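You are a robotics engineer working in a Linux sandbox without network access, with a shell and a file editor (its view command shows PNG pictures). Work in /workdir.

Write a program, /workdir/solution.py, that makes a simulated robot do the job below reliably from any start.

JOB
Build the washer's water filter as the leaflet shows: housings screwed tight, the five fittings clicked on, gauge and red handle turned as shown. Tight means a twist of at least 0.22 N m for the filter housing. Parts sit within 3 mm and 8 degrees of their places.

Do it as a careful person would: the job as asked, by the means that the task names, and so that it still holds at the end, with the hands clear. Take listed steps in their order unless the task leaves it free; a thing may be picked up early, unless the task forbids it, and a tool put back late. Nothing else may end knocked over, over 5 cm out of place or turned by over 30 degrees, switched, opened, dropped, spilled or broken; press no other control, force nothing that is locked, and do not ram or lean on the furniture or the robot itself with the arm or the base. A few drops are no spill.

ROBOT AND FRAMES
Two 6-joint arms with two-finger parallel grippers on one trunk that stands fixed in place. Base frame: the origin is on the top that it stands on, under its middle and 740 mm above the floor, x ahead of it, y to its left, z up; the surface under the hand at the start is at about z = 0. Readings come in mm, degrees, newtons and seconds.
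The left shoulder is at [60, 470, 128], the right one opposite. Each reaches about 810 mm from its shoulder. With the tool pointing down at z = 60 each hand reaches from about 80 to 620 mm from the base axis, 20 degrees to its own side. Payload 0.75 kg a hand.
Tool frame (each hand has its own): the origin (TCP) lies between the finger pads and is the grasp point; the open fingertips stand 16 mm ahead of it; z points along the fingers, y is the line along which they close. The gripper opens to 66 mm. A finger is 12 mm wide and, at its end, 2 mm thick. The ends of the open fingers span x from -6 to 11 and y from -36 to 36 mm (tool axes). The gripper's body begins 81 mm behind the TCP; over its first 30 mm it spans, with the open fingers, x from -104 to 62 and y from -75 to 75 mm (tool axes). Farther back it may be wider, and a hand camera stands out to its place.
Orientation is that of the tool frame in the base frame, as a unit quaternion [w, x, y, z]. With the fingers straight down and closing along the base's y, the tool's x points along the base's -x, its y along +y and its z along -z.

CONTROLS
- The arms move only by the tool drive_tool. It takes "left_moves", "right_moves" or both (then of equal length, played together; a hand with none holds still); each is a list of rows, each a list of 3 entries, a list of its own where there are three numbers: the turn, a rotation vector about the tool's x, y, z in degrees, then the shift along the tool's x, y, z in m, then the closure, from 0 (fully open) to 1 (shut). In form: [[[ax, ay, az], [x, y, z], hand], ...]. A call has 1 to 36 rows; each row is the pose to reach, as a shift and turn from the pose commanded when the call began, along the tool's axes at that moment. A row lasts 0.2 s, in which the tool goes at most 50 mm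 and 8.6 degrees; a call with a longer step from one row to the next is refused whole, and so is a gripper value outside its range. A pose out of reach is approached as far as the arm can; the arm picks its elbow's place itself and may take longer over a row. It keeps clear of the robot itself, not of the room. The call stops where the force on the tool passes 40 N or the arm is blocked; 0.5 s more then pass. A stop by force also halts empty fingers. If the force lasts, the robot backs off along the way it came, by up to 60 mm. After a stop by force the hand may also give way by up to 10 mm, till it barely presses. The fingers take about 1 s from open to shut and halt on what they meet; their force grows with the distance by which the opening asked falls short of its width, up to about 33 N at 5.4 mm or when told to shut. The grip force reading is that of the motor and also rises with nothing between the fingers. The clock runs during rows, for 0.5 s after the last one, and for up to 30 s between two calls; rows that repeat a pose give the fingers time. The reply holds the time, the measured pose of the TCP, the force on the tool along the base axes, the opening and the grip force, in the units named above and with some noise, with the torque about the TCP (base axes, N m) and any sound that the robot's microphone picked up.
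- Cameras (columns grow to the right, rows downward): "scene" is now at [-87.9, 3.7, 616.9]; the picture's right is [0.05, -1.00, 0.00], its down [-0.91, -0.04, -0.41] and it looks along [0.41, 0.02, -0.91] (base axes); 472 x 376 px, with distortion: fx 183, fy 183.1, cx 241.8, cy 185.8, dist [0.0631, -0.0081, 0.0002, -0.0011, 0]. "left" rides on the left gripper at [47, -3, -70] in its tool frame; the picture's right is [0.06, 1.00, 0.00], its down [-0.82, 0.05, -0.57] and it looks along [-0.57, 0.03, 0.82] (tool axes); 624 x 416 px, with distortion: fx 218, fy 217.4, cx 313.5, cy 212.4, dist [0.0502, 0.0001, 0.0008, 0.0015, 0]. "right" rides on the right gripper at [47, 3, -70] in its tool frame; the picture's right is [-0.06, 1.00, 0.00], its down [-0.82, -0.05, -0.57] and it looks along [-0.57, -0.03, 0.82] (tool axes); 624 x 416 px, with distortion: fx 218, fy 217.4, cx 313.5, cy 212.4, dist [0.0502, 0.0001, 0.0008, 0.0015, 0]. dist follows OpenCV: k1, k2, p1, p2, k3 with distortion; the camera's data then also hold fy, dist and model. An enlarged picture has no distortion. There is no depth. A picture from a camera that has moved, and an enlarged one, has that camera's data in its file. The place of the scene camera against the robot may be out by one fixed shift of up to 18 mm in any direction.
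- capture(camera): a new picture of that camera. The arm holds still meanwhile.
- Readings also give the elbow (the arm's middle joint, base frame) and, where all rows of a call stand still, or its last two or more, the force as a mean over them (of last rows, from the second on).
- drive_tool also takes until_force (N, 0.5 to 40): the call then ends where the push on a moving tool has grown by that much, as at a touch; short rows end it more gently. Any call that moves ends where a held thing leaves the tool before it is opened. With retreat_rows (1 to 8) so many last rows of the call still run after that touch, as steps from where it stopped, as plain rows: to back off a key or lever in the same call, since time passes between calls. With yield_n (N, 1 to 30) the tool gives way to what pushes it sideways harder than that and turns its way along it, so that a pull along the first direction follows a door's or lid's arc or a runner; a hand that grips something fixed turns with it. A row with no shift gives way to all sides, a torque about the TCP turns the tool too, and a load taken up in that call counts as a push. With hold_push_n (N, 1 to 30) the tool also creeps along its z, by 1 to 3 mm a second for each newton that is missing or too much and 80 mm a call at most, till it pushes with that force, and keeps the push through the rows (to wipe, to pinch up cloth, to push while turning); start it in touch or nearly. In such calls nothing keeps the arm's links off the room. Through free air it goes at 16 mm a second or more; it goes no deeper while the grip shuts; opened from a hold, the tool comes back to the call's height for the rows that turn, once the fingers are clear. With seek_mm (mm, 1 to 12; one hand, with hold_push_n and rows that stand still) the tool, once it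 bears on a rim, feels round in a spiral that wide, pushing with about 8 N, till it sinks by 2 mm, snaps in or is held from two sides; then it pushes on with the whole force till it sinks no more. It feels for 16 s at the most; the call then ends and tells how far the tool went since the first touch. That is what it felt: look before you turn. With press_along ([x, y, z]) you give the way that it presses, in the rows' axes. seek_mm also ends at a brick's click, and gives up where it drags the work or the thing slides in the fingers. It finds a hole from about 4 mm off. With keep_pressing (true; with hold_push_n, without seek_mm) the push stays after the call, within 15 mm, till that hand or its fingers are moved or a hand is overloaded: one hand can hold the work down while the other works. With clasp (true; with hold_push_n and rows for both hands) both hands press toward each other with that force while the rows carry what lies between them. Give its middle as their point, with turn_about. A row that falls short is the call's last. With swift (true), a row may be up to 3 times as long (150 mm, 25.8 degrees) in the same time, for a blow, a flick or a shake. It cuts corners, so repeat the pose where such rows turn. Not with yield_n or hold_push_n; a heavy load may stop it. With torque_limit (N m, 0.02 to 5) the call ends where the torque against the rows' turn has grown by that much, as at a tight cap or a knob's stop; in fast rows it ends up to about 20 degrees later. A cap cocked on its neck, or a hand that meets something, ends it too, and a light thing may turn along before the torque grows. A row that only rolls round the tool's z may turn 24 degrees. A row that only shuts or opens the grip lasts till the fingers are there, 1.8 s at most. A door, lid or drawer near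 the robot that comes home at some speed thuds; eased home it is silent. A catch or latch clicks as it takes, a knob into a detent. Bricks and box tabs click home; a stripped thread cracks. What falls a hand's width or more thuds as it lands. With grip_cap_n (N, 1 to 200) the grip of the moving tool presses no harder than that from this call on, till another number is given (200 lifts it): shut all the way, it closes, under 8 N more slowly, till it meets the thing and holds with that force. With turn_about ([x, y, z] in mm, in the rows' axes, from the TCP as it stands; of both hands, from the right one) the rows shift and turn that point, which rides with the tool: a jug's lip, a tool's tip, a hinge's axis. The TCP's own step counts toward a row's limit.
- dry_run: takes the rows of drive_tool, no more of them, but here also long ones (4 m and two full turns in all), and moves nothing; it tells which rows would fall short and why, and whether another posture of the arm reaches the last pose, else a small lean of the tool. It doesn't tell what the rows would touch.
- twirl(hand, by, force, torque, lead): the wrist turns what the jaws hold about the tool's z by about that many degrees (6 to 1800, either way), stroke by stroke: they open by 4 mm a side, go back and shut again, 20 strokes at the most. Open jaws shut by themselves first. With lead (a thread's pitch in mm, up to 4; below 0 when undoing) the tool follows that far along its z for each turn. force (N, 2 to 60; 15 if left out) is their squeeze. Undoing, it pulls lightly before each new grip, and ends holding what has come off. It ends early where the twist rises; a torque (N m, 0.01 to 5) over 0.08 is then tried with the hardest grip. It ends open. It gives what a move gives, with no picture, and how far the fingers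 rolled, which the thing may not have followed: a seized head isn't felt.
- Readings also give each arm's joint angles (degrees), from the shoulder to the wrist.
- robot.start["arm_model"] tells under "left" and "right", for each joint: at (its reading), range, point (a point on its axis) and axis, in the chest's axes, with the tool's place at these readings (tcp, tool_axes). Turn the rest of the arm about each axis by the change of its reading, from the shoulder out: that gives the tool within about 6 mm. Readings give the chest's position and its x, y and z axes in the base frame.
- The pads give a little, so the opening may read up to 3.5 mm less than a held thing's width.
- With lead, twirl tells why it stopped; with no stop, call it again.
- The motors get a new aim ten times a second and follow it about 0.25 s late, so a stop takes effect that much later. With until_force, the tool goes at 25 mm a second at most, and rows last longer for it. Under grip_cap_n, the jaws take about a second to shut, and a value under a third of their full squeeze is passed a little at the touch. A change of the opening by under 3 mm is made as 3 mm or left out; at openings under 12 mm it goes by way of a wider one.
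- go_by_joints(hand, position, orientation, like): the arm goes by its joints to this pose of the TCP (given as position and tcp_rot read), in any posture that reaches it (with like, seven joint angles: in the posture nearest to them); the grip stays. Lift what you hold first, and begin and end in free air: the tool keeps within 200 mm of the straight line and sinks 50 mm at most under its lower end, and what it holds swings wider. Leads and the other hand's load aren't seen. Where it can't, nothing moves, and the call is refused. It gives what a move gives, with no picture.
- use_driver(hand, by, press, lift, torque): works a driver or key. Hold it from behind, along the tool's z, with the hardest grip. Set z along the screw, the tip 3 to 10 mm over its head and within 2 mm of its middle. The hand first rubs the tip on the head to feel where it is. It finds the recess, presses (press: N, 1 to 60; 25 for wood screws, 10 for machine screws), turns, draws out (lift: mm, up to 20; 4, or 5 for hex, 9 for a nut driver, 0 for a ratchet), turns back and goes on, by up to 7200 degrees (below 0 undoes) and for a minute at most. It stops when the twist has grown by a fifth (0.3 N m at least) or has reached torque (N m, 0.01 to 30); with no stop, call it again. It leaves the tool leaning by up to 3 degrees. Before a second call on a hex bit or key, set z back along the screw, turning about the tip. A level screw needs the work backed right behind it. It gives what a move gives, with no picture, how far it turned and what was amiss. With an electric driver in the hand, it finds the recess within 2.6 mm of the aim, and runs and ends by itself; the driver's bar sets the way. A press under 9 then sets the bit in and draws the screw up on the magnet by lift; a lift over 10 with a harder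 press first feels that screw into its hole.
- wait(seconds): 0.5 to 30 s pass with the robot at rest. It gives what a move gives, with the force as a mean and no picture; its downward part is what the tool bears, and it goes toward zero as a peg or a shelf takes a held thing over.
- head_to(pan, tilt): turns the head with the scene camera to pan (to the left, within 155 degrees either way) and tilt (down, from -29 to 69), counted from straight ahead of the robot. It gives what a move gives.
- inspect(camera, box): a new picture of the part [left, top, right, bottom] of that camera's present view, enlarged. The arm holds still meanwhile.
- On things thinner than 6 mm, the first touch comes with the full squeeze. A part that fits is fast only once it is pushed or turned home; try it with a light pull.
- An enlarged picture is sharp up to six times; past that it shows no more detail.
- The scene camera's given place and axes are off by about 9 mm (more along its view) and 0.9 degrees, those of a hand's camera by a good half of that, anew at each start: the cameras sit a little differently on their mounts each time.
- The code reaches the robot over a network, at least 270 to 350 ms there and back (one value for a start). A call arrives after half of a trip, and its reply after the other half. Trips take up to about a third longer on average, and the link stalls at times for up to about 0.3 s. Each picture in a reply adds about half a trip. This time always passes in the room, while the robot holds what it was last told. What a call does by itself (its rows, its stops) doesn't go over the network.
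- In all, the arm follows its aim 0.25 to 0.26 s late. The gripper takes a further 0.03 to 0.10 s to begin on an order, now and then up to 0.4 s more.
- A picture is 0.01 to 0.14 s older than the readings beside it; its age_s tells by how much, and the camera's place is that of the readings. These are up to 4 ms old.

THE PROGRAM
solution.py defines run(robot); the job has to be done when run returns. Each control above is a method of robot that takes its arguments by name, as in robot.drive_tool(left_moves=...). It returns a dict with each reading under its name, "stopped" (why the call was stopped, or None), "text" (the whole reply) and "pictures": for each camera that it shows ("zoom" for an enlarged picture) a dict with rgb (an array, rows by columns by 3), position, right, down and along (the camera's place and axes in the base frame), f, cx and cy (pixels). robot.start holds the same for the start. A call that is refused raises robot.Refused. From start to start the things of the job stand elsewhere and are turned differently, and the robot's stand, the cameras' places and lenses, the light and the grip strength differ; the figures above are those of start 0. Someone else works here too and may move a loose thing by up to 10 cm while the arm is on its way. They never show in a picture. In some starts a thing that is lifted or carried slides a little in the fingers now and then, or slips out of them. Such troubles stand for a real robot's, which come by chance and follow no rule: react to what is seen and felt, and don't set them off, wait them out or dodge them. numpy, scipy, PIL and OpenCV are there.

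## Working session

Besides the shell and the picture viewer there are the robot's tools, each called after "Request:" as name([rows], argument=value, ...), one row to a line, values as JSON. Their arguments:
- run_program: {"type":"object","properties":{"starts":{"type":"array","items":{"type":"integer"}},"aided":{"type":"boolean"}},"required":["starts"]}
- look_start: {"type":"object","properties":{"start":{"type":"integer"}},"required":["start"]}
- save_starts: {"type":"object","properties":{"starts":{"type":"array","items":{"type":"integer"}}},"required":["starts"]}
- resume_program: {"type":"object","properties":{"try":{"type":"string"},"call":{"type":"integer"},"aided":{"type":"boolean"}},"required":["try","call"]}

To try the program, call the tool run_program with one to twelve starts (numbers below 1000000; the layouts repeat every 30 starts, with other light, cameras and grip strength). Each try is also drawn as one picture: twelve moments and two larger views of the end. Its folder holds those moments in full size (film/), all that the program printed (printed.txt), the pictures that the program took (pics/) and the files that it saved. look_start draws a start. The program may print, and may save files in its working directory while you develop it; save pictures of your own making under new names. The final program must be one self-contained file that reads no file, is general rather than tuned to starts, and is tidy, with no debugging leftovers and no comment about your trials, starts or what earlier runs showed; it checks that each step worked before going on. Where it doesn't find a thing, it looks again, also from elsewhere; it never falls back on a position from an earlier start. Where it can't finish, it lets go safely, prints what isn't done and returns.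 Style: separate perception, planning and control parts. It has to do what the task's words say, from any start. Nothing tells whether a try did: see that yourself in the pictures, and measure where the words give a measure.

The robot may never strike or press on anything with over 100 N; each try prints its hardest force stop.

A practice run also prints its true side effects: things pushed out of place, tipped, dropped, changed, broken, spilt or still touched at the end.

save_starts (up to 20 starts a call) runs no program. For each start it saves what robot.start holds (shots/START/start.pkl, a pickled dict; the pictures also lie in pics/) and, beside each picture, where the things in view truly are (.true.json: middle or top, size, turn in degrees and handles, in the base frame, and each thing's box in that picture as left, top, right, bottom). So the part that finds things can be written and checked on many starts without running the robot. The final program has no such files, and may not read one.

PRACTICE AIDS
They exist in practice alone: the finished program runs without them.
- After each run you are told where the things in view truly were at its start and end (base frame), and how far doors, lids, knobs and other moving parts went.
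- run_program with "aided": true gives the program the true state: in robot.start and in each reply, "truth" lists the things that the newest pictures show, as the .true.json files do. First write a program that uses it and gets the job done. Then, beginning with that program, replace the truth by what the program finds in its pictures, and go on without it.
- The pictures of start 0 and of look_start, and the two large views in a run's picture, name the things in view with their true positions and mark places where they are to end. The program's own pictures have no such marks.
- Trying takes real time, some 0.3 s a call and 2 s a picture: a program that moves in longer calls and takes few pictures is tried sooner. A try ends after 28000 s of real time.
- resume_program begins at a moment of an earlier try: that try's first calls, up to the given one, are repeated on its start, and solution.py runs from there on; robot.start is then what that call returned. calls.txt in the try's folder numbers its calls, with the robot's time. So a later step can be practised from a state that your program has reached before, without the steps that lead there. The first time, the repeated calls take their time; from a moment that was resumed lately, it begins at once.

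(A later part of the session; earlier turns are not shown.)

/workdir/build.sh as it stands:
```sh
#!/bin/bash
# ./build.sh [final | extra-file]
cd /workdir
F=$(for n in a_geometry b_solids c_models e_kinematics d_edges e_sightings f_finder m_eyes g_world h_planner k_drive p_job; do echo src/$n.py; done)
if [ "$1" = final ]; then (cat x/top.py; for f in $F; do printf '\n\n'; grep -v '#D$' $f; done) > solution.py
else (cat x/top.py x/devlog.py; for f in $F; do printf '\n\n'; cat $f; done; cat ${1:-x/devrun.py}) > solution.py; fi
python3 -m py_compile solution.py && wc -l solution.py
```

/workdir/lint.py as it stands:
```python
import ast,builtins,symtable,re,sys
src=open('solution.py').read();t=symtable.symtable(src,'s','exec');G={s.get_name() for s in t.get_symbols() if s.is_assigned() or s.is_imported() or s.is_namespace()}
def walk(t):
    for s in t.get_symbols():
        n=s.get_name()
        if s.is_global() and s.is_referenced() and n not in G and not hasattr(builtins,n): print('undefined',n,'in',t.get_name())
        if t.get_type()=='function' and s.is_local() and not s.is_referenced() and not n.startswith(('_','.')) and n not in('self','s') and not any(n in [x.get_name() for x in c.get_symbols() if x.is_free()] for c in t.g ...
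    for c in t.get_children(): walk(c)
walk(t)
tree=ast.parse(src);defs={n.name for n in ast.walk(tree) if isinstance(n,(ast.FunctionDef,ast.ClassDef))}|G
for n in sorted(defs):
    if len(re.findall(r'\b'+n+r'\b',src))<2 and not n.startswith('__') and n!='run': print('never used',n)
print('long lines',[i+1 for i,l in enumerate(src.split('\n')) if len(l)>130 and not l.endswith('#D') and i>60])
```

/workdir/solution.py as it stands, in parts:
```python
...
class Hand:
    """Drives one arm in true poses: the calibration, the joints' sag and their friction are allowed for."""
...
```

```bash
cd /workdir && cat src/g_world.py src/h_planner.py
```

```text
# ======================================================================================
# Planning: what stands where, and how much room there is
# ======================================================================================

STAGES = [list(zip(FITTINGS, PEGS)), [(COLLAR, cup) for cup in CUPS], list(zip(CARTRIDGES, CUPS)),
          [(HOUSING, cup) for cup in CUPS]]
STEPS = [step for stage in STAGES for step in stage]
SPINS = range(0, 360, 15)


def seat_yaws(kind):
    return {GAUGE: (0,), HANDLE: (0, 180)}.get(kind, SPINS)


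class Trouble(Exception):
    """A step did not go as planned."""


@dataclass(eq=False)
class Part:
    """A loose part has a pose in the base frame, unless it is lost or held; a mounted one has a seat instead."""
    kind: Kind
    pose: np.ndarray = None
    seat: np.ndarray = None
    snapped: bool = False
    felt: float = math.inf      # the height to which it was last pushed down
    turned: float = 0.0


class World:
    def __init__(self, calibration, reaches):
        self.calibration, self.reaches, self.leaflet, self.table = calibration, reaches, None, None
        self.setbacks, self.lost_at = [], {}
        self.parts = [Part(kind) for kind, _ in STEPS]
        self.stand = stand_bodies([arm.shoulder for arm in calibration.arms.values()])

    def manifold(self):
        return self.calibration.manifold()

    def loose(self, kind=None):
        return [part for part in self.parts if part.seat is None and kind in (None, part.kind)]

    def mounted(self, kind, at):
        return next((part for part in self.parts if part.kind is kind and part.seat is not None
                     and tuple(part.seat[:2, 3]) == at), None)

    def missing(self, kind):
        return [part for part in self.loose(kind) if part.pose is None]

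    def lose(self, part, spot):
        part.pose, part.seat, self.lost_at[part.kind] = None, None, spot * [1, 1, 0]

    def adopt(self, part, T):
        """Count a part as mounted if at this pose it is lined up over a free seat of its kind."""
        kind = part.kind
        seats = [pose((*at, kind.home), rot_z(yaw)) for other, at in STEPS for yaw in seat_yaws(kind)
                 if other is kind and not self.mounted(kind, at)]
        for seat in seats:
            miss = difference(T, self.manifold() @ seat)
            if np.all(np.abs(miss) < (6, 6, kind.entry - kind.home + 30, 25, 25, 6 if kind in HEADED else 10)):
                part.pose, part.seat = None, seat

    def things(self, without=None, manifold=None):
        """The manifold and the parts, as bodies."""
        M = self.manifold() if manifold is None else manifold
        places = {part: part.pose if part.seat is None else M @ part.seat for part in self.parts if part is not without}
        return [(MANIFOLD.solids, M)] + [(part.kind.solids, T) for part, T in places.items() if T is not None]

    def fixtures(self):
        return self.stand + ([] if self.leaflet is None else [(LEAFLET.solids, self.leaflet)])

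    def setbacks_at(self, hand, T):
        """How often something has gone wrong with this hand in about this pose."""
        return sum(name == hand and np.linalg.norm((T - U)[:2, 3]) < 30 and np.abs(T - U)[:3, :3].max() < 0.35
                   for name, U in self.setbacks)

    def floor(self, spot):
        """The height of what a thing at this spot would rest on."""
        return PLATE_TOP if np.all(np.abs(apply(inverse(self.manifold()), spot)[:2]) < (164, 63)) else 0.0


class Space:
    """Tells how near points come to a set of bodies."""

    def __init__(self, bodies):
        self.solids = [(solid, inverse(T)) for solids, T in bodies for solid in solids]
        self.middles = np.array([apply(T, solid.middle) for solids, T in bodies for solid in solids])
        self.extents = np.array([solid.extent for solid, _ in self.solids])

    def distances(self, points, far):
        gaps = np.full(len(points), float(far))
        near = cdist(self.middles, points) < (self.extents + far)[:, None]
        for i in np.flatnonzero(near.any(1)):
            solid, back = self.solids[i]
            gaps[near[i]] = np.minimum(gaps[near[i]], solid.distance(apply(back, points[near[i]])))
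        return gaps


@functools.cache
def hand_skin(opening):
    """Points on the gripper in the tool's frame, with the room that each needs."""
    solids = gripper_solids(opening)
    fingers, palm = skin(solids[:4], 11), skin(solids[4:], 22)
    return np.concatenate([fingers, palm]), np.concatenate([np.zeros(len(fingers)), np.full(len(palm), 4.0)])


class Room:
    """The free room of one arm, which may hold a part at a given pose in its tool's frame."""
    AMPLE = 30.0

    def __init__(self, arm, bodies):
        self.arm, self.space = arm, Space(bodies)

    def gaps(self, q, opening, load=None):
        """The least distance to any body, and to the table."""
        elbow, wrist, T = self.arm.chain(q)
        points, radii = hand_skin(round(opening))
        links = np.concatenate([np.linspace(apply(T, (0, 0, -135)), wrist, 3), np.linspace(wrist, elbow, 7)])
        held = np.zeros((0, 3)) if load is None else load
        points = np.concatenate([apply(T, np.concatenate([points, held])), links])
        radii = np.concatenate([radii, np.zeros(len(held)), np.full(len(links), 44.0)])
        nearest = (self.space.distances(points, self.AMPLE + 44) - radii).min()
        return min(self.AMPLE, nearest), (points[:, 2] - radii).min()

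    def station(self, T, opening, away, distance, margin):
        """The cost of working at a tool pose that is reached along a line; inf where it can't be done."""
        postures = [self.arm.joints(shifted(T, away * d)) for d in np.linspace(0, distance, 2 + int(distance / 25))]
        slack = min(self.arm.slack(q) for q in postures)
        if slack < 4 or np.ptp(postures, axis=0).max() > 45:
            return np.inf
        least = self.AMPLE
        for q in postures:
            gap, height = self.gaps(q, opening)
            least = min(least, gap)
            if least < margin or height < 1.5:
                return np.inf
        return 30 / least + 12 / slack + abs(postures[0][5]) / 150 + abs(postures[0][3]) / 100

    def route(self, start, goal, opening, load=None):
        """Corners in joint space that lead from start to goal over whatever is in the way."""

        def raised(q):
            T = self.arm.tool(q)
            options = [self.arm.joints(shifted(T, UP * height)) for height in (40, 90, 150)]
            options += [q - [0, angle, 0, 0, 0, 0] for angle in (8, 18, 32)]
            return [tuple(q)] + [tuple(p) for p in options if self.arm.slack(p) > 1 and np.abs(p - q).max() < 60]

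        @functools.cache
        def gap(a, b):
            count = 2 + int(np.abs(np.subtract(a, b) * [10, 10, 8, 5, 4, 2]).max() / 20)
            return min(min(self.gaps(q, opening, load)) for q in np.linspace(a, b, count))

        def length(path):
            return np.linalg.norm(np.diff(path, axis=0) * [8, 8, 6, 3, 3, 1], axis=1).sum() + 20 * len(path)

        first, last = tuple(start), tuple(goal)
        paths = [[first, a, b, last] for a in raised(start) for b in raised(goal)]
        paths += [[first, a, high_posture(a), high_posture(b), b, last] for _, a, b, _ in paths]
        for margin in (24, 14, 6):
            for path in sorted(paths, key=length):
                if (gap(*path[:2]) > min(margin, gap(first, first) - 2)
                        and gap(*path[-2:]) > min(margin, gap(last, last) - 2)
                        and all(gap(a, b) > margin for a, b in zip(path[1:-2], path[2:-1]))):
                    return [np.array(b) for a, b in zip(path, path[1:]) if a != b]
        raise Trouble("there is no free way for the arm")
# ======================================================================================
# Planning: grasps, and the moves that bring a part upright to the hand that can mount it
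# ======================================================================================

PAD = np.array([3.0, 0.0, 8.0])
FOLDED = 134        # with the elbow bent further, the hand may come too near the arm's foot
STRETCHED = 48      # with the elbow straighter, the arm is too stiff for fine work


@dataclass(eq=False)
class Grasp:
    """The tool's pose in the part's frame, the width gripped, and the lean from a grip straight down its axis.
    A snug grasp, for tight places, opens the fingers less and keeps less room round them."""
    tool: np.ndarray
    width: float
    lean: float = 0.0
    snug: bool = False

    def opening(self):
        return min(OPEN_WIDTH, self.width + (7 if self.snug else 16))


def grasp_at(kind, spin, lean=0.0, side=1):
    """The grasp whose camera looks along spin in the part's frame; a collar is taken by its wall on that side."""
    R, level, width = tool_axes(spin, lean), kind.grip - PAD[2], kind.width
    if kind is COLLAR:
        tips = kind.grip - FINGERTIP + 0.09 * abs(lean)
        return Grasp(pose(UP * tips - R @ (3.6, side * 25, FINGERTIP), R), width, lean)
    if kind is HANDLE and abs(wrap(spin, 180)) > 45:
        level, width = 24.0, 48.0
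    elif abs(lean) > 90:
        level, width = 9.0, 2 * kind.solids[0].radius
    return Grasp(pose(UP * level - R @ PAD, R), width, lean)


def mounting_grasps(kind):
    spins, sides = ((0, 180) if kind is HANDLE else SPINS), ((1, -1) if kind is COLLAR else (1,))
    leans = (0, 15) if kind is HOUSING else (0,)
    return [grasp_at(kind, spin, lean, side) for lean in leans for spin in spins for side in sides]


def handling_grasps(kind, T):
    """Grasps for moving a part that rests at T, or for turning it over."""
    posture = posture_of(T)
    if posture != LYING:
        spins = range(0, 360, 90) if kind is HANDLE else SPINS
        leans = (0, 20, -20, 40) if posture == UPRIGHT else (132, -138, 180)
        if kind is COLLAR:
            return [grasp_at(kind, spin, lean, side) for spin in spins for lean in (0, 20) for side in (1, -1)]
        return [grasp_at(kind, spin, lean) for spin in spins for lean in leans]
    up = heading(T[2, :2])
    ups = [up] if kind is HANDLE else [up, up + 14, up - 14]
    leans = (42, 45, 48, 55, 65, 78, 90, 102, 115, 135)
    return [grasp_at(kind, *way) for up in ups for lean in leans for way in ((up, -lean), (up + 180, lean))]


def snug_grasps(kind, T):
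    """Grasps for getting a part out of a tight place: also by its two ends, and by the fingertips alone."""
    grasps = handling_grasps(kind, T)
    if posture_of(T) == LYING and kind.height < 55:
        for roll, side in itertools.product((0,) if kind is HANDLE else (0, 20, -20), (1, -1)):
            down = rot_z(heading(T[2, :2]) + roll) @ [-1, 0, 0]
            R = np.column_stack([np.cross(side * UP, down), side * UP, down])
            grasps.append(Grasp(pose(UP * kind.height / 2 - R @ PAD, R), kind.height, 90))
    backs = (0,) if kind is COLLAR else (0, 4)
    return [replace(grasp, tool=grasp.tool @ pose(-back * UP), snug=True) for grasp in grasps for back in backs]


def approach(kind, T, grasp):
    """The direction and the distance from a grasp to where the open fingers hover clear of the part."""
    tool = T @ grasp.tool
    top = apply(T, np.concatenate([solid.corners for solid in kind.solids]))[:, 2].max()
    depth = min(top, kind.middle(T)[2] + max(kind.radius, kind.height / 2)) - apply(tool, (0, 0, FINGERTIP))[2]
    return unit(UP - tool[2, 1] * tool[:3, 1]), float(np.clip(round(depth + 22), 40, 62))


def longest_run(values, test):
    """The first and the last of the longest unbroken run of values that pass a test."""
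    run = max((list(run) for passed, run in itertools.groupby(values, test) if passed), key=len, default=[0])
    return run[0], run[-1]


@dataclass
class Move:
    """A part to be taken by a hand, and then mounted or else put down in a posture, maybe aside from a point."""
    part: Part
    hand: str
    grasp: Grasp
    cost: float
    posture: int = None
    aside: np.ndarray = None


NO_MOVE = Move(None, None, None, np.inf)


class Planner:
    """Plans for one part and one seat, with the world as it is known now."""

    def __init__(self, world, part, at):
        self.world, self.part, self.kind, self.at = world, part, part.kind, at
        self.bodies = world.things(without=part) + world.fixtures()
        self.rooms = {hand: Room(arm, self.bodies) for hand, arm in world.calibration.arms.items()}
        self.bare_rooms = {hand: Room(arm, world.stand) for hand, arm in world.calibration.arms.items()}
        self.known = {}

    def finishes(self):
        return {hand: self.finishing_grasps(hand) for hand in HANDS}

    def cramped(self, hand, T, opening):
        """Whether the hand comes so near the robot itself that the robot has to be asked."""
        room = self.bare_rooms[hand]
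        q = room.arm.joints(T)
        return q[2] > FOLDED or room.gaps(q, opening)[0] < 20

    def station(self, hand, T, opening, away, distance, margin=4.0):
        key = (hand, opening, distance, margin, *T.round(2).flat, *away.round(2))
            cost = self.rooms[hand].station(T, opening, away, distance, margin)
            if cost < np.inf and self.cramped(hand, T, opening) and not self.world.reaches(hand, T):
                cost = np.inf
            self.known[key] = cost + 6 * self.world.setbacks_at(hand, T)

    def fine_station(self, hand, T, opening, rise):
        cost = self.station(hand, T, opening, UP, rise)
        return cost + max(0, STRETCHED - self.rooms[hand].arm.joints(T)[2]) if cost < np.inf else cost

    def seating(self, hand, grasp):
        """The cost and the seat, in the manifold's frame, of the best way to mount the part with this grasp."""
        kind, options = self.kind, []
        lowest = kind.entry + 4 if kind is COLLAR else kind.home + 8
        for yaw in seat_yaws(kind):
            T = self.world.manifold() @ pose((*self.at, lowest), rot_z(yaw)) @ grasp.tool
            rise = kind.entry - lowest + (12 if kind is HOUSING else 30)
            options.append((self.fine_station(hand, T, grasp.opening(), rise), yaw))
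        cost, yaw = min(options)
        return cost, pose((*self.at, kind.home), rot_z(yaw))

    def finishing_grasps(self, hand):
        if self.kind is HOUSING and self.access(hand)[0] == np.inf:
            return []
        costs = [(self.seating(hand, grasp)[0] + abs(grasp.lean) / 5, grasp) for grasp in mounting_grasps(self.kind)]
        return sorted([option for option in costs if option[0] < np.inf], key=lambda option: option[0])

    def access(self, hand, yaws=SPINS):
        """The cost and the pose of the open hand's best place straight above the mounted part."""
        top = apply(self.world.manifold(), (*self.at, max(self.kind.home + self.kind.height, PIN_TOP + 10)))
        poses = [pose(top, tool_axes(yaw)) for yaw in yaws]
        cost, i = min((self.fine_station(hand, T, OPEN_WIDTH, 35), i) for i, T in enumerate(poses))
        return cost, shifted(poses[i], UP * 32)

    def handling(self, hand, T, grasp):
        """The cost of taking the part from T, or of leaving it there."""
        tool = shifted(T, UP * max(0.0, -self.kind.lowest(T))) @ grasp.tool
        if tool[2, 2] > -0.35:
            return np.inf
        margin, penalty = (1.0, 10.0) if grasp.snug else (4.0, 0.0)
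        return penalty + self.station(hand, tool, grasp.opening(), *approach(self.kind, T, grasp), margin)

    def direct(self, T, enough=0.0):
        """The cheapest move that mounts the part from T."""
        best = NO_MOVE
        for hand in HANDS if posture_of(T) == UPRIGHT else ():
            for finish, grasp in self.finishes[hand]:
                if finish < best.cost > enough:
                    cost = finish + self.handling(hand, T, grasp)
                    best = Move(self.part, hand, grasp, cost) if cost < best.cost else best
        return best

    def spots(self):
        """Free places on the table, the roomiest near the seat first."""
        grid = np.stack(np.meshgrid(np.arange(30, 490, 30.0), np.arange(-420, 421, 30.0), 10.0), -1).reshape(-1, 3)
        room = Space(self.bodies).distances(grid, 90) - self.kind.radius
        seat = apply(self.world.manifold(), (*(self.at or (0, 0)), 0))
        cost = np.linalg.norm(grid - seat, axis=1) / (100 if self.at else 1000) + 200 / np.maximum(room, 1)
        return [grid[i] * [1, 1, 0] for i in np.argsort(cost) if room[i] > 15]

    def rest(self, grasp, posture, spot, yaw):
        """The part at rest in a posture; lying, it is rolled so that the fingers close level."""
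        return resting(self.kind, posture, spot, yaw, 90 - heading(-grasp.tool[:2, 2]) if posture == LYING else 0.0)

    def suits(self, grasp, posture):
        """Whether the gripper stays above the table when it leaves the part in this posture."""
        tool = self.rest(grasp, posture, np.zeros(3), 0) @ grasp.tool
        points, radii = hand_skin(round(grasp.opening()))
        return tool[2, 2] < -0.35 and (apply(tool, points)[:, 2] - radii).min() > 1.5

    def prospect(self, T):
        """The cost of going on from a resting pose: by mounting if it stands, else by standing it up."""
        if posture_of(T) == UPRIGHT:
            return self.direct(T, enough=9.0).cost
        grasps = [grasp for grasp in handling_grasps(self.kind, T)[:10] if self.suits(grasp, UPRIGHT)]
        return min((self.handling(hand, T, grasp) for hand in HANDS for grasp in grasps), default=np.inf)

    def put_down(self, hand, grasp, posture, aside=None):
        """The cost and the pose of the best place to leave the part: for the next move, or aside from a point."""

        def within(spot, name, reach):
            return 200 < np.linalg.norm((spot - self.rooms[name].arm.shoulder)[:2]) < reach

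        options = []
        for spot in self.spots if self.suits(grasp, posture) else []:
            if aside is not None:
                fitting = within(spot, hand, 520) and np.linalg.norm((spot - aside)[:2]) > 170
            else:
                fitting = posture == LYING or any(self.finishes[name] and within(spot, name, 575) for name in HANDS)
            if fitting and within(spot, hand, 700) and len(options) < 5:
                rests = [self.rest(grasp, posture, spot, yaw) for yaw in range(0, 360, 30)]
                for cost, i in sorted((self.handling(hand, T, grasp), i) for i, T in enumerate(rests))[:3]:
                    if cost < np.inf and aside is None:
                        cost += self.prospect(rests[i])
                    if cost < np.inf:
                        options.append((cost + len(options) / 4, rests[i]))
                        break
        return min(options, key=lambda option: option[0], default=(np.inf, None))

    def shift(self, posture, aside=None):
        """The cheapest move that leaves the part in a posture."""
        T = self.part.pose
        grasps = handling_grasps(self.kind, T) + ([] if aside is None else snug_grasps(self.kind, T))
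        takes = [Move(self.part, hand, grasp, self.handling(hand, T, grasp), posture, aside)
                 for grasp in grasps if self.suits(grasp, posture) for hand in HANDS]
        moves = {}
        for move in sorted(takes, key=lambda move: move.cost):
            style = (move.hand, move.grasp.lean, move.grasp.width)
            if move.cost < np.inf and style not in moves and sum(other.cost < np.inf for other in moves.values()) < 4:
                moves[style] = replace(move, cost=move.cost + self.put_down(move.hand, move.grasp, posture, aside)[0])
        return min(moves.values(), key=lambda move: move.cost, default=NO_MOVE)

    def next_move(self):
        move = self.direct(self.part.pose)
        if move.cost > 12:
            staging = self.shift(UPRIGHT)
            move = staging if staging.cost < move.cost else move
        if move.cost > 24 and posture_of(self.part.pose) != UPRIGHT:
            turning = self.shift(LYING)
            move = turning if turning.cost + 10 < move.cost else move
        return move


def plan_move(world, kind, at):
    """The next move towards mounting a part of this kind; failing that, it or a neighbour goes to a roomier place."""
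    seat = apply(world.manifold(), (*at, 0))
    parts = [part for part in world.loose(kind) if part.pose is not None]
    parts.sort(key=lambda part: np.linalg.norm(part.pose[:3, 3] - seat) + 1000 * (posture_of(part.pose) != UPRIGHT))
    for part in parts:
        move = Planner(world, part, at).next_move()
        if move.cost < np.inf:
            return move
    for part in parts:
        here = kind.middle(part.pose)
        gaps = {other: math.dist(other.kind.middle(other.pose)[:2], here[:2]) - other.kind.height / 3
                for other in world.loose() if other.pose is not None}
        for other in sorted(gaps, key=gaps.get)[:4]:
            move = Planner(world, other, None).shift(posture_of(other.pose), here) if gaps[other] < 120 else NO_MOVE
            if move.cost < np.inf:
                return move
    raise Trouble(f"neither hand can take the {kind.name}" if parts else f"the {kind.name} is not to be found")
```

```bash
cd /workdir
./build.sh final && grep -nE "DEV|#D|open\(|pickle|truth" solution.py; python3 lint.py | head -30; awk 'length>120{print FILENAME": "FNR}' solution.py; sed -n 1,40p solution.py; cat finalcheck.py
```

```text
2345 solution.py
unused eye in outline
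unused corners in box
unused z in box
unused spacing in skin
unused profile in handle_solids
unused y in handle_solids
unused T in jacobian
unused spacing in __init__
unused T in jacobian
unused start in __init__
unused place in perches
unused tilt in perches
unused middles in seeds
unused spot in lambda
unused spot in lambda
unused view in sight_fingers
unused solids in sight_fingers
unused prior in sight_fingers
unused back in sight_held
unused back in sight_seated
unused prior in sight_seated
unused kind in loose
unused without in things
unused T in station
unused away in station
unused T in raised
unused spins in mounting_grasps
unused sides in mounting_grasps
unused leans in handling_grasps
unused backs in snug_grasps
"""Builds the washer's water filter: five fittings, three collars, three cartridges and three housings.

Perception fits solid models of the things to the pictures, and learns the errors of the arms and the cameras from
views of the manifold. Planning chooses hands, grasps, resting places and routes. Control carries out one step of the
leaflet after the other, checks each by sight, sound or twist, and looks round and tries again if one goes wrong.
"""

import contextlib
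import functools
import itertools
import math
from dataclasses import dataclass, replace

import cv2
import numpy as np
from scipy.spatial import ConvexHull
from scipy.spatial.distance import cdist
from scipy.spatial.transform import Rotation


# ======================================================================================
# Geometry (millimetres and degrees throughout; a pose is a 4 x 4 matrix)
# ======================================================================================

UP = np.array([0.0, 0.0, 1.0])
TOOL_DOWN = np.diag([-1.0, 1.0, -1.0])


def unit(v):
    v = np.asarray(v, float)
    return v / np.maximum(np.linalg.norm(v, axis=-1, keepdims=True), 1e-12)


def wrap(angle, period=360.0):
    return (angle + period / 2) % period - period / 2


def rotation(vector):
    return cv2.Rodrigues(np.radians(np.asarray(vector, float)))[0]

# end places as reported by run_program, typed in: manifold (x,y,yaw), then parts (x,y,z[,yaw])
import numpy as np,sys,json
SEAT=dict(sed=(-88,28,80.2),car=(0,28,80.2),res=(88,28,80.2),inl=(-138,-36,59.3),out=(138,-36,59.3),han=(-66,-36,53),cap=(0,-36,48),gau=(66,-36,55))
def check(n,m,col,hou,**parts):
    a=np.radians(m[2]);R=np.array([[np.cos(a),np.sin(a)],[-np.sin(a),np.cos(a)]])
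    loc=lambda p:np.array([*R@(np.array(p[:2])-m[:2]),p[2]])
    e={k:np.linalg.norm(loc(p)-SEAT[k]) for k,p in parts.items()}
    for tag,ps,z in(('col',col,38.5),('hou',hou,89.2)):
        for i,p in enumerate(ps): e[tag+str(i)]=min(np.linalg.norm(loc(p)-(x,28,z)) for x in(-88,0,88))
    w=max(e,key=e.get)
    print(n,'parts',len(e),'worst %s %.1f mm'%(w,e[w]),'handle %+d gauge %+d deg'%((parts['han'][3]-m[2]+90)%180-90,(parts['gau'][3]-m[2]+180)%360-180))
if __name__=='__main__':
  check(20,(305,-50,-90),[(333,-50,38),(333,38,39),(334,-138,39)],[(333,-50,89),(333,38,89),(333,-138,89)],sed=(332,39,80),car=(333,-51,80),res=(332,-139,80),inl=(269,88,59),out=(269,-188,59),han=(269,16,53,88),cap=(269,-50,48),gau=(269,-116,55,-90))
  check(21,(351,-13,102),[(342,-105,39),(324,-19,39),(305,67,39)],[(305,67,89),(342,-105,89),(324,-19,89)],sed=(341,-106,81),car=(323,-20,82),res=(304,68,81),inl=(415,-140,59),out=(357,130,59),han=(400,-70,53,103),cap=(386,-5,48),gau=(372,59,55,102))
  check(22,(243,-103,77),[(215,-97,39),(236,-11,39),(196,-182,39)],[(196,-182,89),(236,-11,89),(216,-96,89)],sed=(195,-183,80),car=(215,-97,80),res=(236,-11,80),inl=(247,-245,59),out=(309,24,59),han=(263,-175,53,-104),cap=(278,-111,48),gau=(293,-46,55,77))
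  check(23,(303,-56,-89),[(332,-143,39)],[(331,-56,89),(332,-144,89),(330,32,89)],sed=(330,33,80),car=(331,-57,81),res=(332,-144,80),inl=(265,81,59),out=(269,-195,60),han=(266,9,53,-88),cap=(267,-57,48),gau=(268,-123,55,-90))
  check(24,(211,-11,-108),[(210,-103,39),(237,-20,39),(266,64,39)],[(266,64,89),(211,-104,89),(238,-20,89)],sed=(266,63,80),car=(238,-20,80),res=(210,-104,80),inl=(220,131,59),out=(134,-131,59),han=(198,63,53,-108),cap=(177,0,48),gau=(157,-63,55,-108))
  check(25,(304,134,-90),[(331,222,39),(331,134,39),(331,46,39)],[(332,222,89),(332,134,89),(332,46,89)],sed=(332,223,80),car=(332,135,80),res=(333,47,80),inl=(267,272,59),out=(268,-4,59),han=(268,200,53,-89),cap=(268,134,48),gau=(268,68,55,-90))
  check(26,(231,-52,135),[(272,-134,39),(211,-73,39),(150,-10,39)],[(211,-72,89),(149,-9,89),(273,-135,89)],sed=(273,-134,80),car=(211,-73,80),res=(150,-10,80),inl=(354,-125,59),out=(160,71,59),han=(303,-74,53,139),cap=(257,-27,48),gau=(210,20,55,135))
  check(27,(222,-1,-90),[(250,-1,39),(250,-89,39),(251,87,39)],[(250,-1,89),(251,87,89),(250,-89,89)],sed=(250,88,80),car=(251,-1,80),res=(250,-90,81),inl=(187,137,59),out=(186,-139,59),han=(187,65,53,88),cap=(186,-1,48),gau=(186,-67,55,-90))
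  check(28,(291,58,-90),[(319,58,39),(318,146,39),(320,-30,39)],[(319,58,89),(320,-30,89),(319,146,89)],sed=(318,147,80),car=(319,59,80),res=(320,-31,81),inl=(254,196,59),out=(256,-80,59),han=(255,124,53,-90),cap=(255,58,48),gau=(255,-8,55,-89))
  check(29,(258,-66,94),[(237,-156,39),(223,19,39)],[(230,-68,89),(236,-156,89),(223,20,89)],sed=(235,-157,81),car=(229,-69,81),res=(223,19,80),inl=(303,-201,59),out=(283,74,59),han=(298,-129,53,96),cap=(293,-63,48),gau=(289,2,55,95))
```

```bash
cd /workdir && cat src/f_finder.py
```

```text
# ======================================================================================
# Perception: finding things by the colours that nothing known explains
# ======================================================================================

UPRIGHT, LYING, INVERTED = 0, 90, 180       # a posture is the angle between a part's axis and the vertical
NEEDLE = 225.0


def posture_of(T):
    return UPRIGHT if T[2, 2] > 0.7 else INVERTED if T[2, 2] < -0.7 else LYING


def askew(T):
    return abs(angle_between(T[:3, 2], UP) - posture_of(T)) > 4


def resting(kind, tilt, spot, yaw, spin=0.0):
    """The pose of a thing that rests so tilted with its middle over the spot."""
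    R = rot_z(yaw) @ rotation([tilt, 0, 0]) @ rot_z(spin)
    T = pose(spot - R[:, 2] * kind.height / 2, R)
    return shifted(T, UP * (spot[2] - kind.lowest(T)))


def stances(kind, leaning=False):
    """The tilts, headings and spins in which a thing rests on a level top, or else leans on something."""
    if kind is MANIFOLD:
        return [(UPRIGHT, yaw, 0) for yaw in range(0, 360, 6)]
    if kind is LEAFLET:
        return [(UPRIGHT, yaw, 0) for yaw in range(-120, -59, 3)]
    reversible = kind is COLLAR or kind in CARTRIDGES
    if leaning:
        spins = range(0, 180, 45) if kind is HANDLE else [0]
        return list(itertools.product(range(18, 90 if reversible else 180, 18), range(0, 360, 30), spins))
    ends = [UPRIGHT] if reversible else [UPRIGHT, INVERTED]
    sides = [LYING] + {GAUGE: [67], HANDLE: [127]}.get(kind, [])
    return ([(end, yaw, 0) for end in ends for yaw in (range(0, 180, 20) if kind is HANDLE else [0])]
            + [(side, yaw, 0) for side in sides for yaw in range(0, 180 * len(ends), 15)])


def perches(kind):
    """Poses against its seat in which a part may have stopped on its way down: a handle turned, a collar askew."""
    rises = np.arange(0, min(kind.entry - kind.home, 24) + 1, 4)
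    poses = [pose(UP * rise, rot_z(yaw)) for rise in rises for yaw in (range(-80, 81, 20) if kind is HANDLE else [0])]
    for place, tilt in (((0, 0, 10.5), 11), ((1.5, 0, 13.5), 22)) if kind is COLLAR else ():
        poses += [pose(rot_z(yaw) @ place, rot_z(yaw) @ rot_y(tilt) @ rot_z(-yaw)) for yaw in range(0, 360, 45)]
    return poses


def tint(rgb):
    v = np.log(np.asarray(rgb, np.float32) + 10)
    return np.stack([v[..., 0] - v[..., 1], v[..., 2] - v[..., 1], v.mean(-1)], -1)


def resemblance(a, b, hue=0.2, light=0.5):
    return np.exp(-0.5 * np.sum(((a - b) / np.float32([hue, hue, light])) ** 2, -1))


@dataclass
class Find:
    """A thing's pose in the base frame, the area and share of it that show its colours, and the share of edges."""
    pose: np.ndarray
    area: float
    share: float
    score: float = 0.0

    def merit(self):
        return self.area * (self.score + 0.2)


class Scan:
    """A view at half size, with a map of how strange each pixel is, given the table and the known bodies."""

    def __init__(self, view, camera, bodies, shunned, doubt=1.0):
        self.view, self.camera, self.eye, self.doubt = view, camera, camera[:3, 3], doubt
        self.tints = tint(cv2.resize(view.rgb, (view.width // 2, view.height // 2), interpolation=cv2.INTER_AREA))
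        self.shape = self.tints.shape[:2]
        grid = np.stack(np.meshgrid(np.arange(self.shape[1]), np.arange(self.shape[0])), -1)
        self.rays = (view.rays(2 * grid + 0.5) @ camera[:3, :3].T).reshape(*self.shape, 3)
        self.even_out(grid / self.shape[::-1] - 0.5)
        self.strange = 1 - resemblance(self.tints, tint(TABLE), 0.05, 0.45)
        self.depth, self.bodies, self.gains = np.full(self.shape, np.inf), [], {}
        self.explain(shunned)
        self.open = cv2.dilate(np.isfinite(self.depth).astype(np.uint8), np.ones((9, 9))) == 0
        self.explain(bodies)

    def table_edges(self):
        """Lines on the table's plane that enclose the largest bare area; None if that is too small for the table."""
        bare = cv2.erode(((self.strange < 0.3) & np.isinf(self.depth)).astype(np.uint8), np.ones((7, 7)))
        outline = max(cv2.findContours(bare, cv2.RETR_EXTERNAL, cv2.CHAIN_APPROX_SIMPLE)[0], key=cv2.contourArea)
        corners = cv2.approxPolyDP(cv2.convexHull(outline), 2, True)[:, 0]
        hull = ConvexHull([self.ground(corner, 0.0)[:2] for corner in corners])
        DEV.note("  table", round(hull.volume / 1e6, 2))  #D
        return hull.equations if hull.volume > 5e5 else None

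    def keep_within(self, edges):
        spots = self.eye[:2] + self.rays[..., :2] * self.eye[2] / np.maximum(-self.rays[..., 2:], 0.05)
        self.open &= (spots @ edges[:, :2].T + edges[:, 2]).max(-1) < 0

    def even_out(self, places):
        """Take the light's slow changes, as the bare table shows them, out of the tints."""
        x, y = places[..., 0], places[..., 1]
        terms, off = np.stack([1 + 0 * x, x, y, x * x, x * y, y * y], -1), self.tints - tint(TABLE)
        bare = resemblance(off, 0, 0.04, 0.6) > 0.5
        factors = np.linalg.solve(terms[bare].T @ terms[bare] + 20 * np.eye(6), terms[bare].T @ off[bare])
        self.tints = self.tints - (terms @ factors).astype(np.float32)

    def explain(self, bodies):
        depth, colour = cast(bodies, self.eye, self.rays.reshape(-1, 3))
        depth, tints = depth.reshape(self.shape), tint(colour).reshape(self.tints.shape)
        rows, columns = np.nonzero(depth < self.depth)
        for down, right in itertools.product((-2, 0, 2), repeat=2):
            at = np.clip(rows + down, 0, self.shape[0] - 1), np.clip(columns + right, 0, self.shape[1] - 1)
            alike = resemblance(self.tints[at], tints[rows, columns], 0.25, 0.6)
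            self.strange[at] = np.minimum(self.strange[at], 1 - alike)
        self.depth, self.gains = np.minimum(self.depth, depth), {}
        self.bodies += [(solids, inverse(self.camera) @ T) for solids, T in bodies]

    def gain(self, colour):
        """For each pixel, how much it speaks for a surface of this colour."""
        colour = tuple(colour)
        if colour not in self.gains:
            alike, against = resemblance(self.tints, tint(colour)), np.where(np.isfinite(self.depth), 0.2, 0.6)
            self.gains[colour] = self.strange * (1.1 * alike - 0.1) - against * (1 - self.strange)
        return self.gains[colour]

    def pixel(self, points):
        return (self.view.project(apply(inverse(self.camera), points)) - 0.5) / 2

    def ground(self, pixel, height):
        """The point at this height that shows at the pixel."""
        ray = self.camera[:3, :3] @ self.view.rays(2 * np.asarray(pixel) + 0.5)[0]
        return self.eye + ray * (height - self.eye[2]) / min(ray[2], -0.05)

    def match(self, kind, T, reach=0.0):
        """Slide a thing over its support by up to reach, to where it explains the most."""
        middle = kind.middle(T)
        scale = self.view.f[0] / 2 / max((middle - self.eye) @ self.camera[:3, 2], 20)
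        corners = self.pixel(apply(T, np.concatenate([solid.corners for solid in kind.solids])))
        low = np.maximum(corners.min(0), 0).astype(int)
        high = np.minimum(corners.max(0) + 2, self.shape[::-1]).astype(int)
        stride = max(1, int(math.sqrt(np.prod(np.maximum(high - low, 0)) / 900)))
        rows, columns = np.mgrid[low[1]:max(high[1], low[1]):stride, low[0]:max(high[0], low[0]):stride].reshape(2, -1)
        depth, colour = cast([(kind.solids, T)], self.eye, self.rays[rows, columns])
        step = max(1, round(reach * scale / 10))
        line = np.arange(-int(reach * scale / step), int(reach * scale / step) + 1) * step
        shifts = np.stack(np.meshgrid(line, line), -1).reshape(-1, 2)
        total, shown = np.zeros(len(shifts)), np.zeros(len(shifts))
        for c in np.unique(colour[np.isfinite(depth)], axis=0):
            own = np.isfinite(depth) & np.all(colour == c, 1)
            r, k = rows[own, None] + shifts[:, 1], columns[own, None] + shifts[:, 0]
            at = np.clip(r, 0, self.shape[0] - 1), np.clip(k, 0, self.shape[1] - 1)
            seen = (r == at[0]) & (k == at[1]) & (self.depth[at] > depth[own, None])
            total, shown = total + np.sum(self.gain(c)[at] * seen, 0), shown + seen.sum(0)
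        best = total.argmax()
        moved = self.ground(self.pixel(middle) + shifts[best], middle[2]) - middle if reach else 0.0
        return Find(shifted(T, moved), total[best] * (stride / scale) ** 2, total[best] / max(shown[best], 1))

    def seeds(self, kind):
        """The middles of the patches that have one of the kind's key colours, the largest first."""
        mask = (np.max([self.gain(colour) for colour in kind.keys], 0) > 0.45) & self.open
        patches = cv2.morphologyEx(mask.astype(np.uint8), cv2.MORPH_OPEN, np.ones((2, 2)))
        _, _, stats, middles = cv2.connectedComponentsWithStats(patches)
        order = 1 + np.argsort(-stats[1:, cv2.CC_STAT_AREA])
        return [middles[i] for i in order if stats[i, cv2.CC_STAT_AREA] >= 8]

    def refine(self, kind, T, shift=5.0, turn=8.0):
        """Fit a resting thing's edges, beginning at this pose."""
        middle = kind.middle(T)
        pixels = shift * self.view.f[0] / np.linalg.norm(middle - self.eye)
        rise, tilt = (5.0, 6.0) if askew(T) else (2.0 * self.doubt, 0.5 * self.doubt)
        prior = carried(spread((shift, shift, rise), (tilt, tilt, turn)), inverse(pose(middle)) @ T)
        if kind is HANDLE and posture_of(T) == LYING:
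            prior[5, 5] += 8.0 ** 2
        fit = fit_body(self.view, kind.solids, inverse(self.camera) @ T, prior, self.bodies, max(4.0, 1.3 * pixels))
        find = self.match(kind, self.camera @ fit.pose)
        find.score = fit.score if fit.edges >= 8 else 0.0
        if kind is GAUGE and find.score:        # its steel case mirrors the table, and so does its dial in the shade
            find.score += 0.1
            if find.share < 0.5 and dial_yaw(self.view, fit.pose) is not None:
                find.area, find.share = 0.5 * math.pi * kind.radius ** 2, 0.5
        return find

    def around(self, kind, T):
        """Fit a thing that should rest at about this pose."""
        guesses = [self.match(kind, T, 14).pose] + [T] * (kind is GAUGE)
        return max((self.refine(kind, guess, 4.0) for guess in guesses), key=Find.merit)

    def search(self, kind, floor, seeds, leaning=False):
        """Likely poses of things at the seeds, the best first; floor gives the support's height at a spot."""
        finds, reach = [], 0.5 * max(kind.height, kind.radius) + 4
        for seed in seeds:
            rough = []
            for tilt, yaw, spin in stances(kind, leaning):
                first = resting(kind, tilt, np.zeros(3), yaw, spin)
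                lift = kind.middle(first)[2]
                level = floor(self.ground(seed, PLATE_TOP + lift))
                first = shifted(first, self.ground(seed, level + lift) - UP * lift)
                find = self.match(kind, first, reach)
                far = np.abs(find.pose - first).max() > 0.7 * reach
                rough.append(self.match(kind, find.pose, reach) if far else find)
            rough.sort(key=lambda find: -find.area)
            tried = []
            for find in rough:
                if find.share > 0.2 and find.area > 0.7 * rough[0].area and len(tried) < 3 + reach / 15 and all(
                        np.linalg.norm(difference(find.pose, T)[3:]) > min(40, 350 / reach + 1) for T in tried):
                    tried.append(find.pose)
                    finds.append(self.refine(kind, self.match(kind, find.pose, 0.2 * reach + 2).pose, 4 + reach / 10))
        return sorted(finds, key=lambda find: -find.merit())


def dial_yaw(view, T):
    """By how much the gauge at T, in the camera's frame, is turned about its axis; None if its needle is unclear."""

    def pixels(points):
        return view.project(apply(T, points + UP * GAUGE.height))

    angles, line = np.radians(np.arange(360)), np.arange(-3, 3.1, 0.2)
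    spokes = np.linspace(4, 11.5, 12)[:, None, None] * np.stack([np.cos(angles), np.sin(angles), 0 * angles], 1)
    if T[:3, 2] @ unit(T[:3, 3]) > -0.3 or not view.inside(pixels(spokes)).all():
        return None
    middles = np.stack(np.meshgrid(line, line, 0), -1).reshape(-1, 1, 3)
    disc = np.concatenate([radius * unit(spokes[0, ::30]) for radius in (0.8, 1.5, 2.1)])
    hub = middles[view.sample(pixels(middles + disc))[..., 0].mean(1).argmin()]
    light = view.sample(pixels(hub + spokes))[..., 0]
    dark = np.percentile(1 - light / np.median(light), 25, axis=0)
    best = int(dark.argmax())
    near = best + np.arange(-10, 11)
    weights = np.maximum(dark[near % 360] - dark[best] / 2, 0)
    if dark[best] < 0.12 or np.roll(dark, -best)[20:-20].max() > 0.6 * dark[best]:
        return None
    return wrap(weights @ near / weights.sum() - NEEDLE)
```

```bash
cd /workdir && python3 lint.py | grep -v unused; cp solution.py v/final_b.py; md5sum solution.py
```

```text
long lines []
8ffaee907d15788322d1d2f28ff21918  solution.py
```

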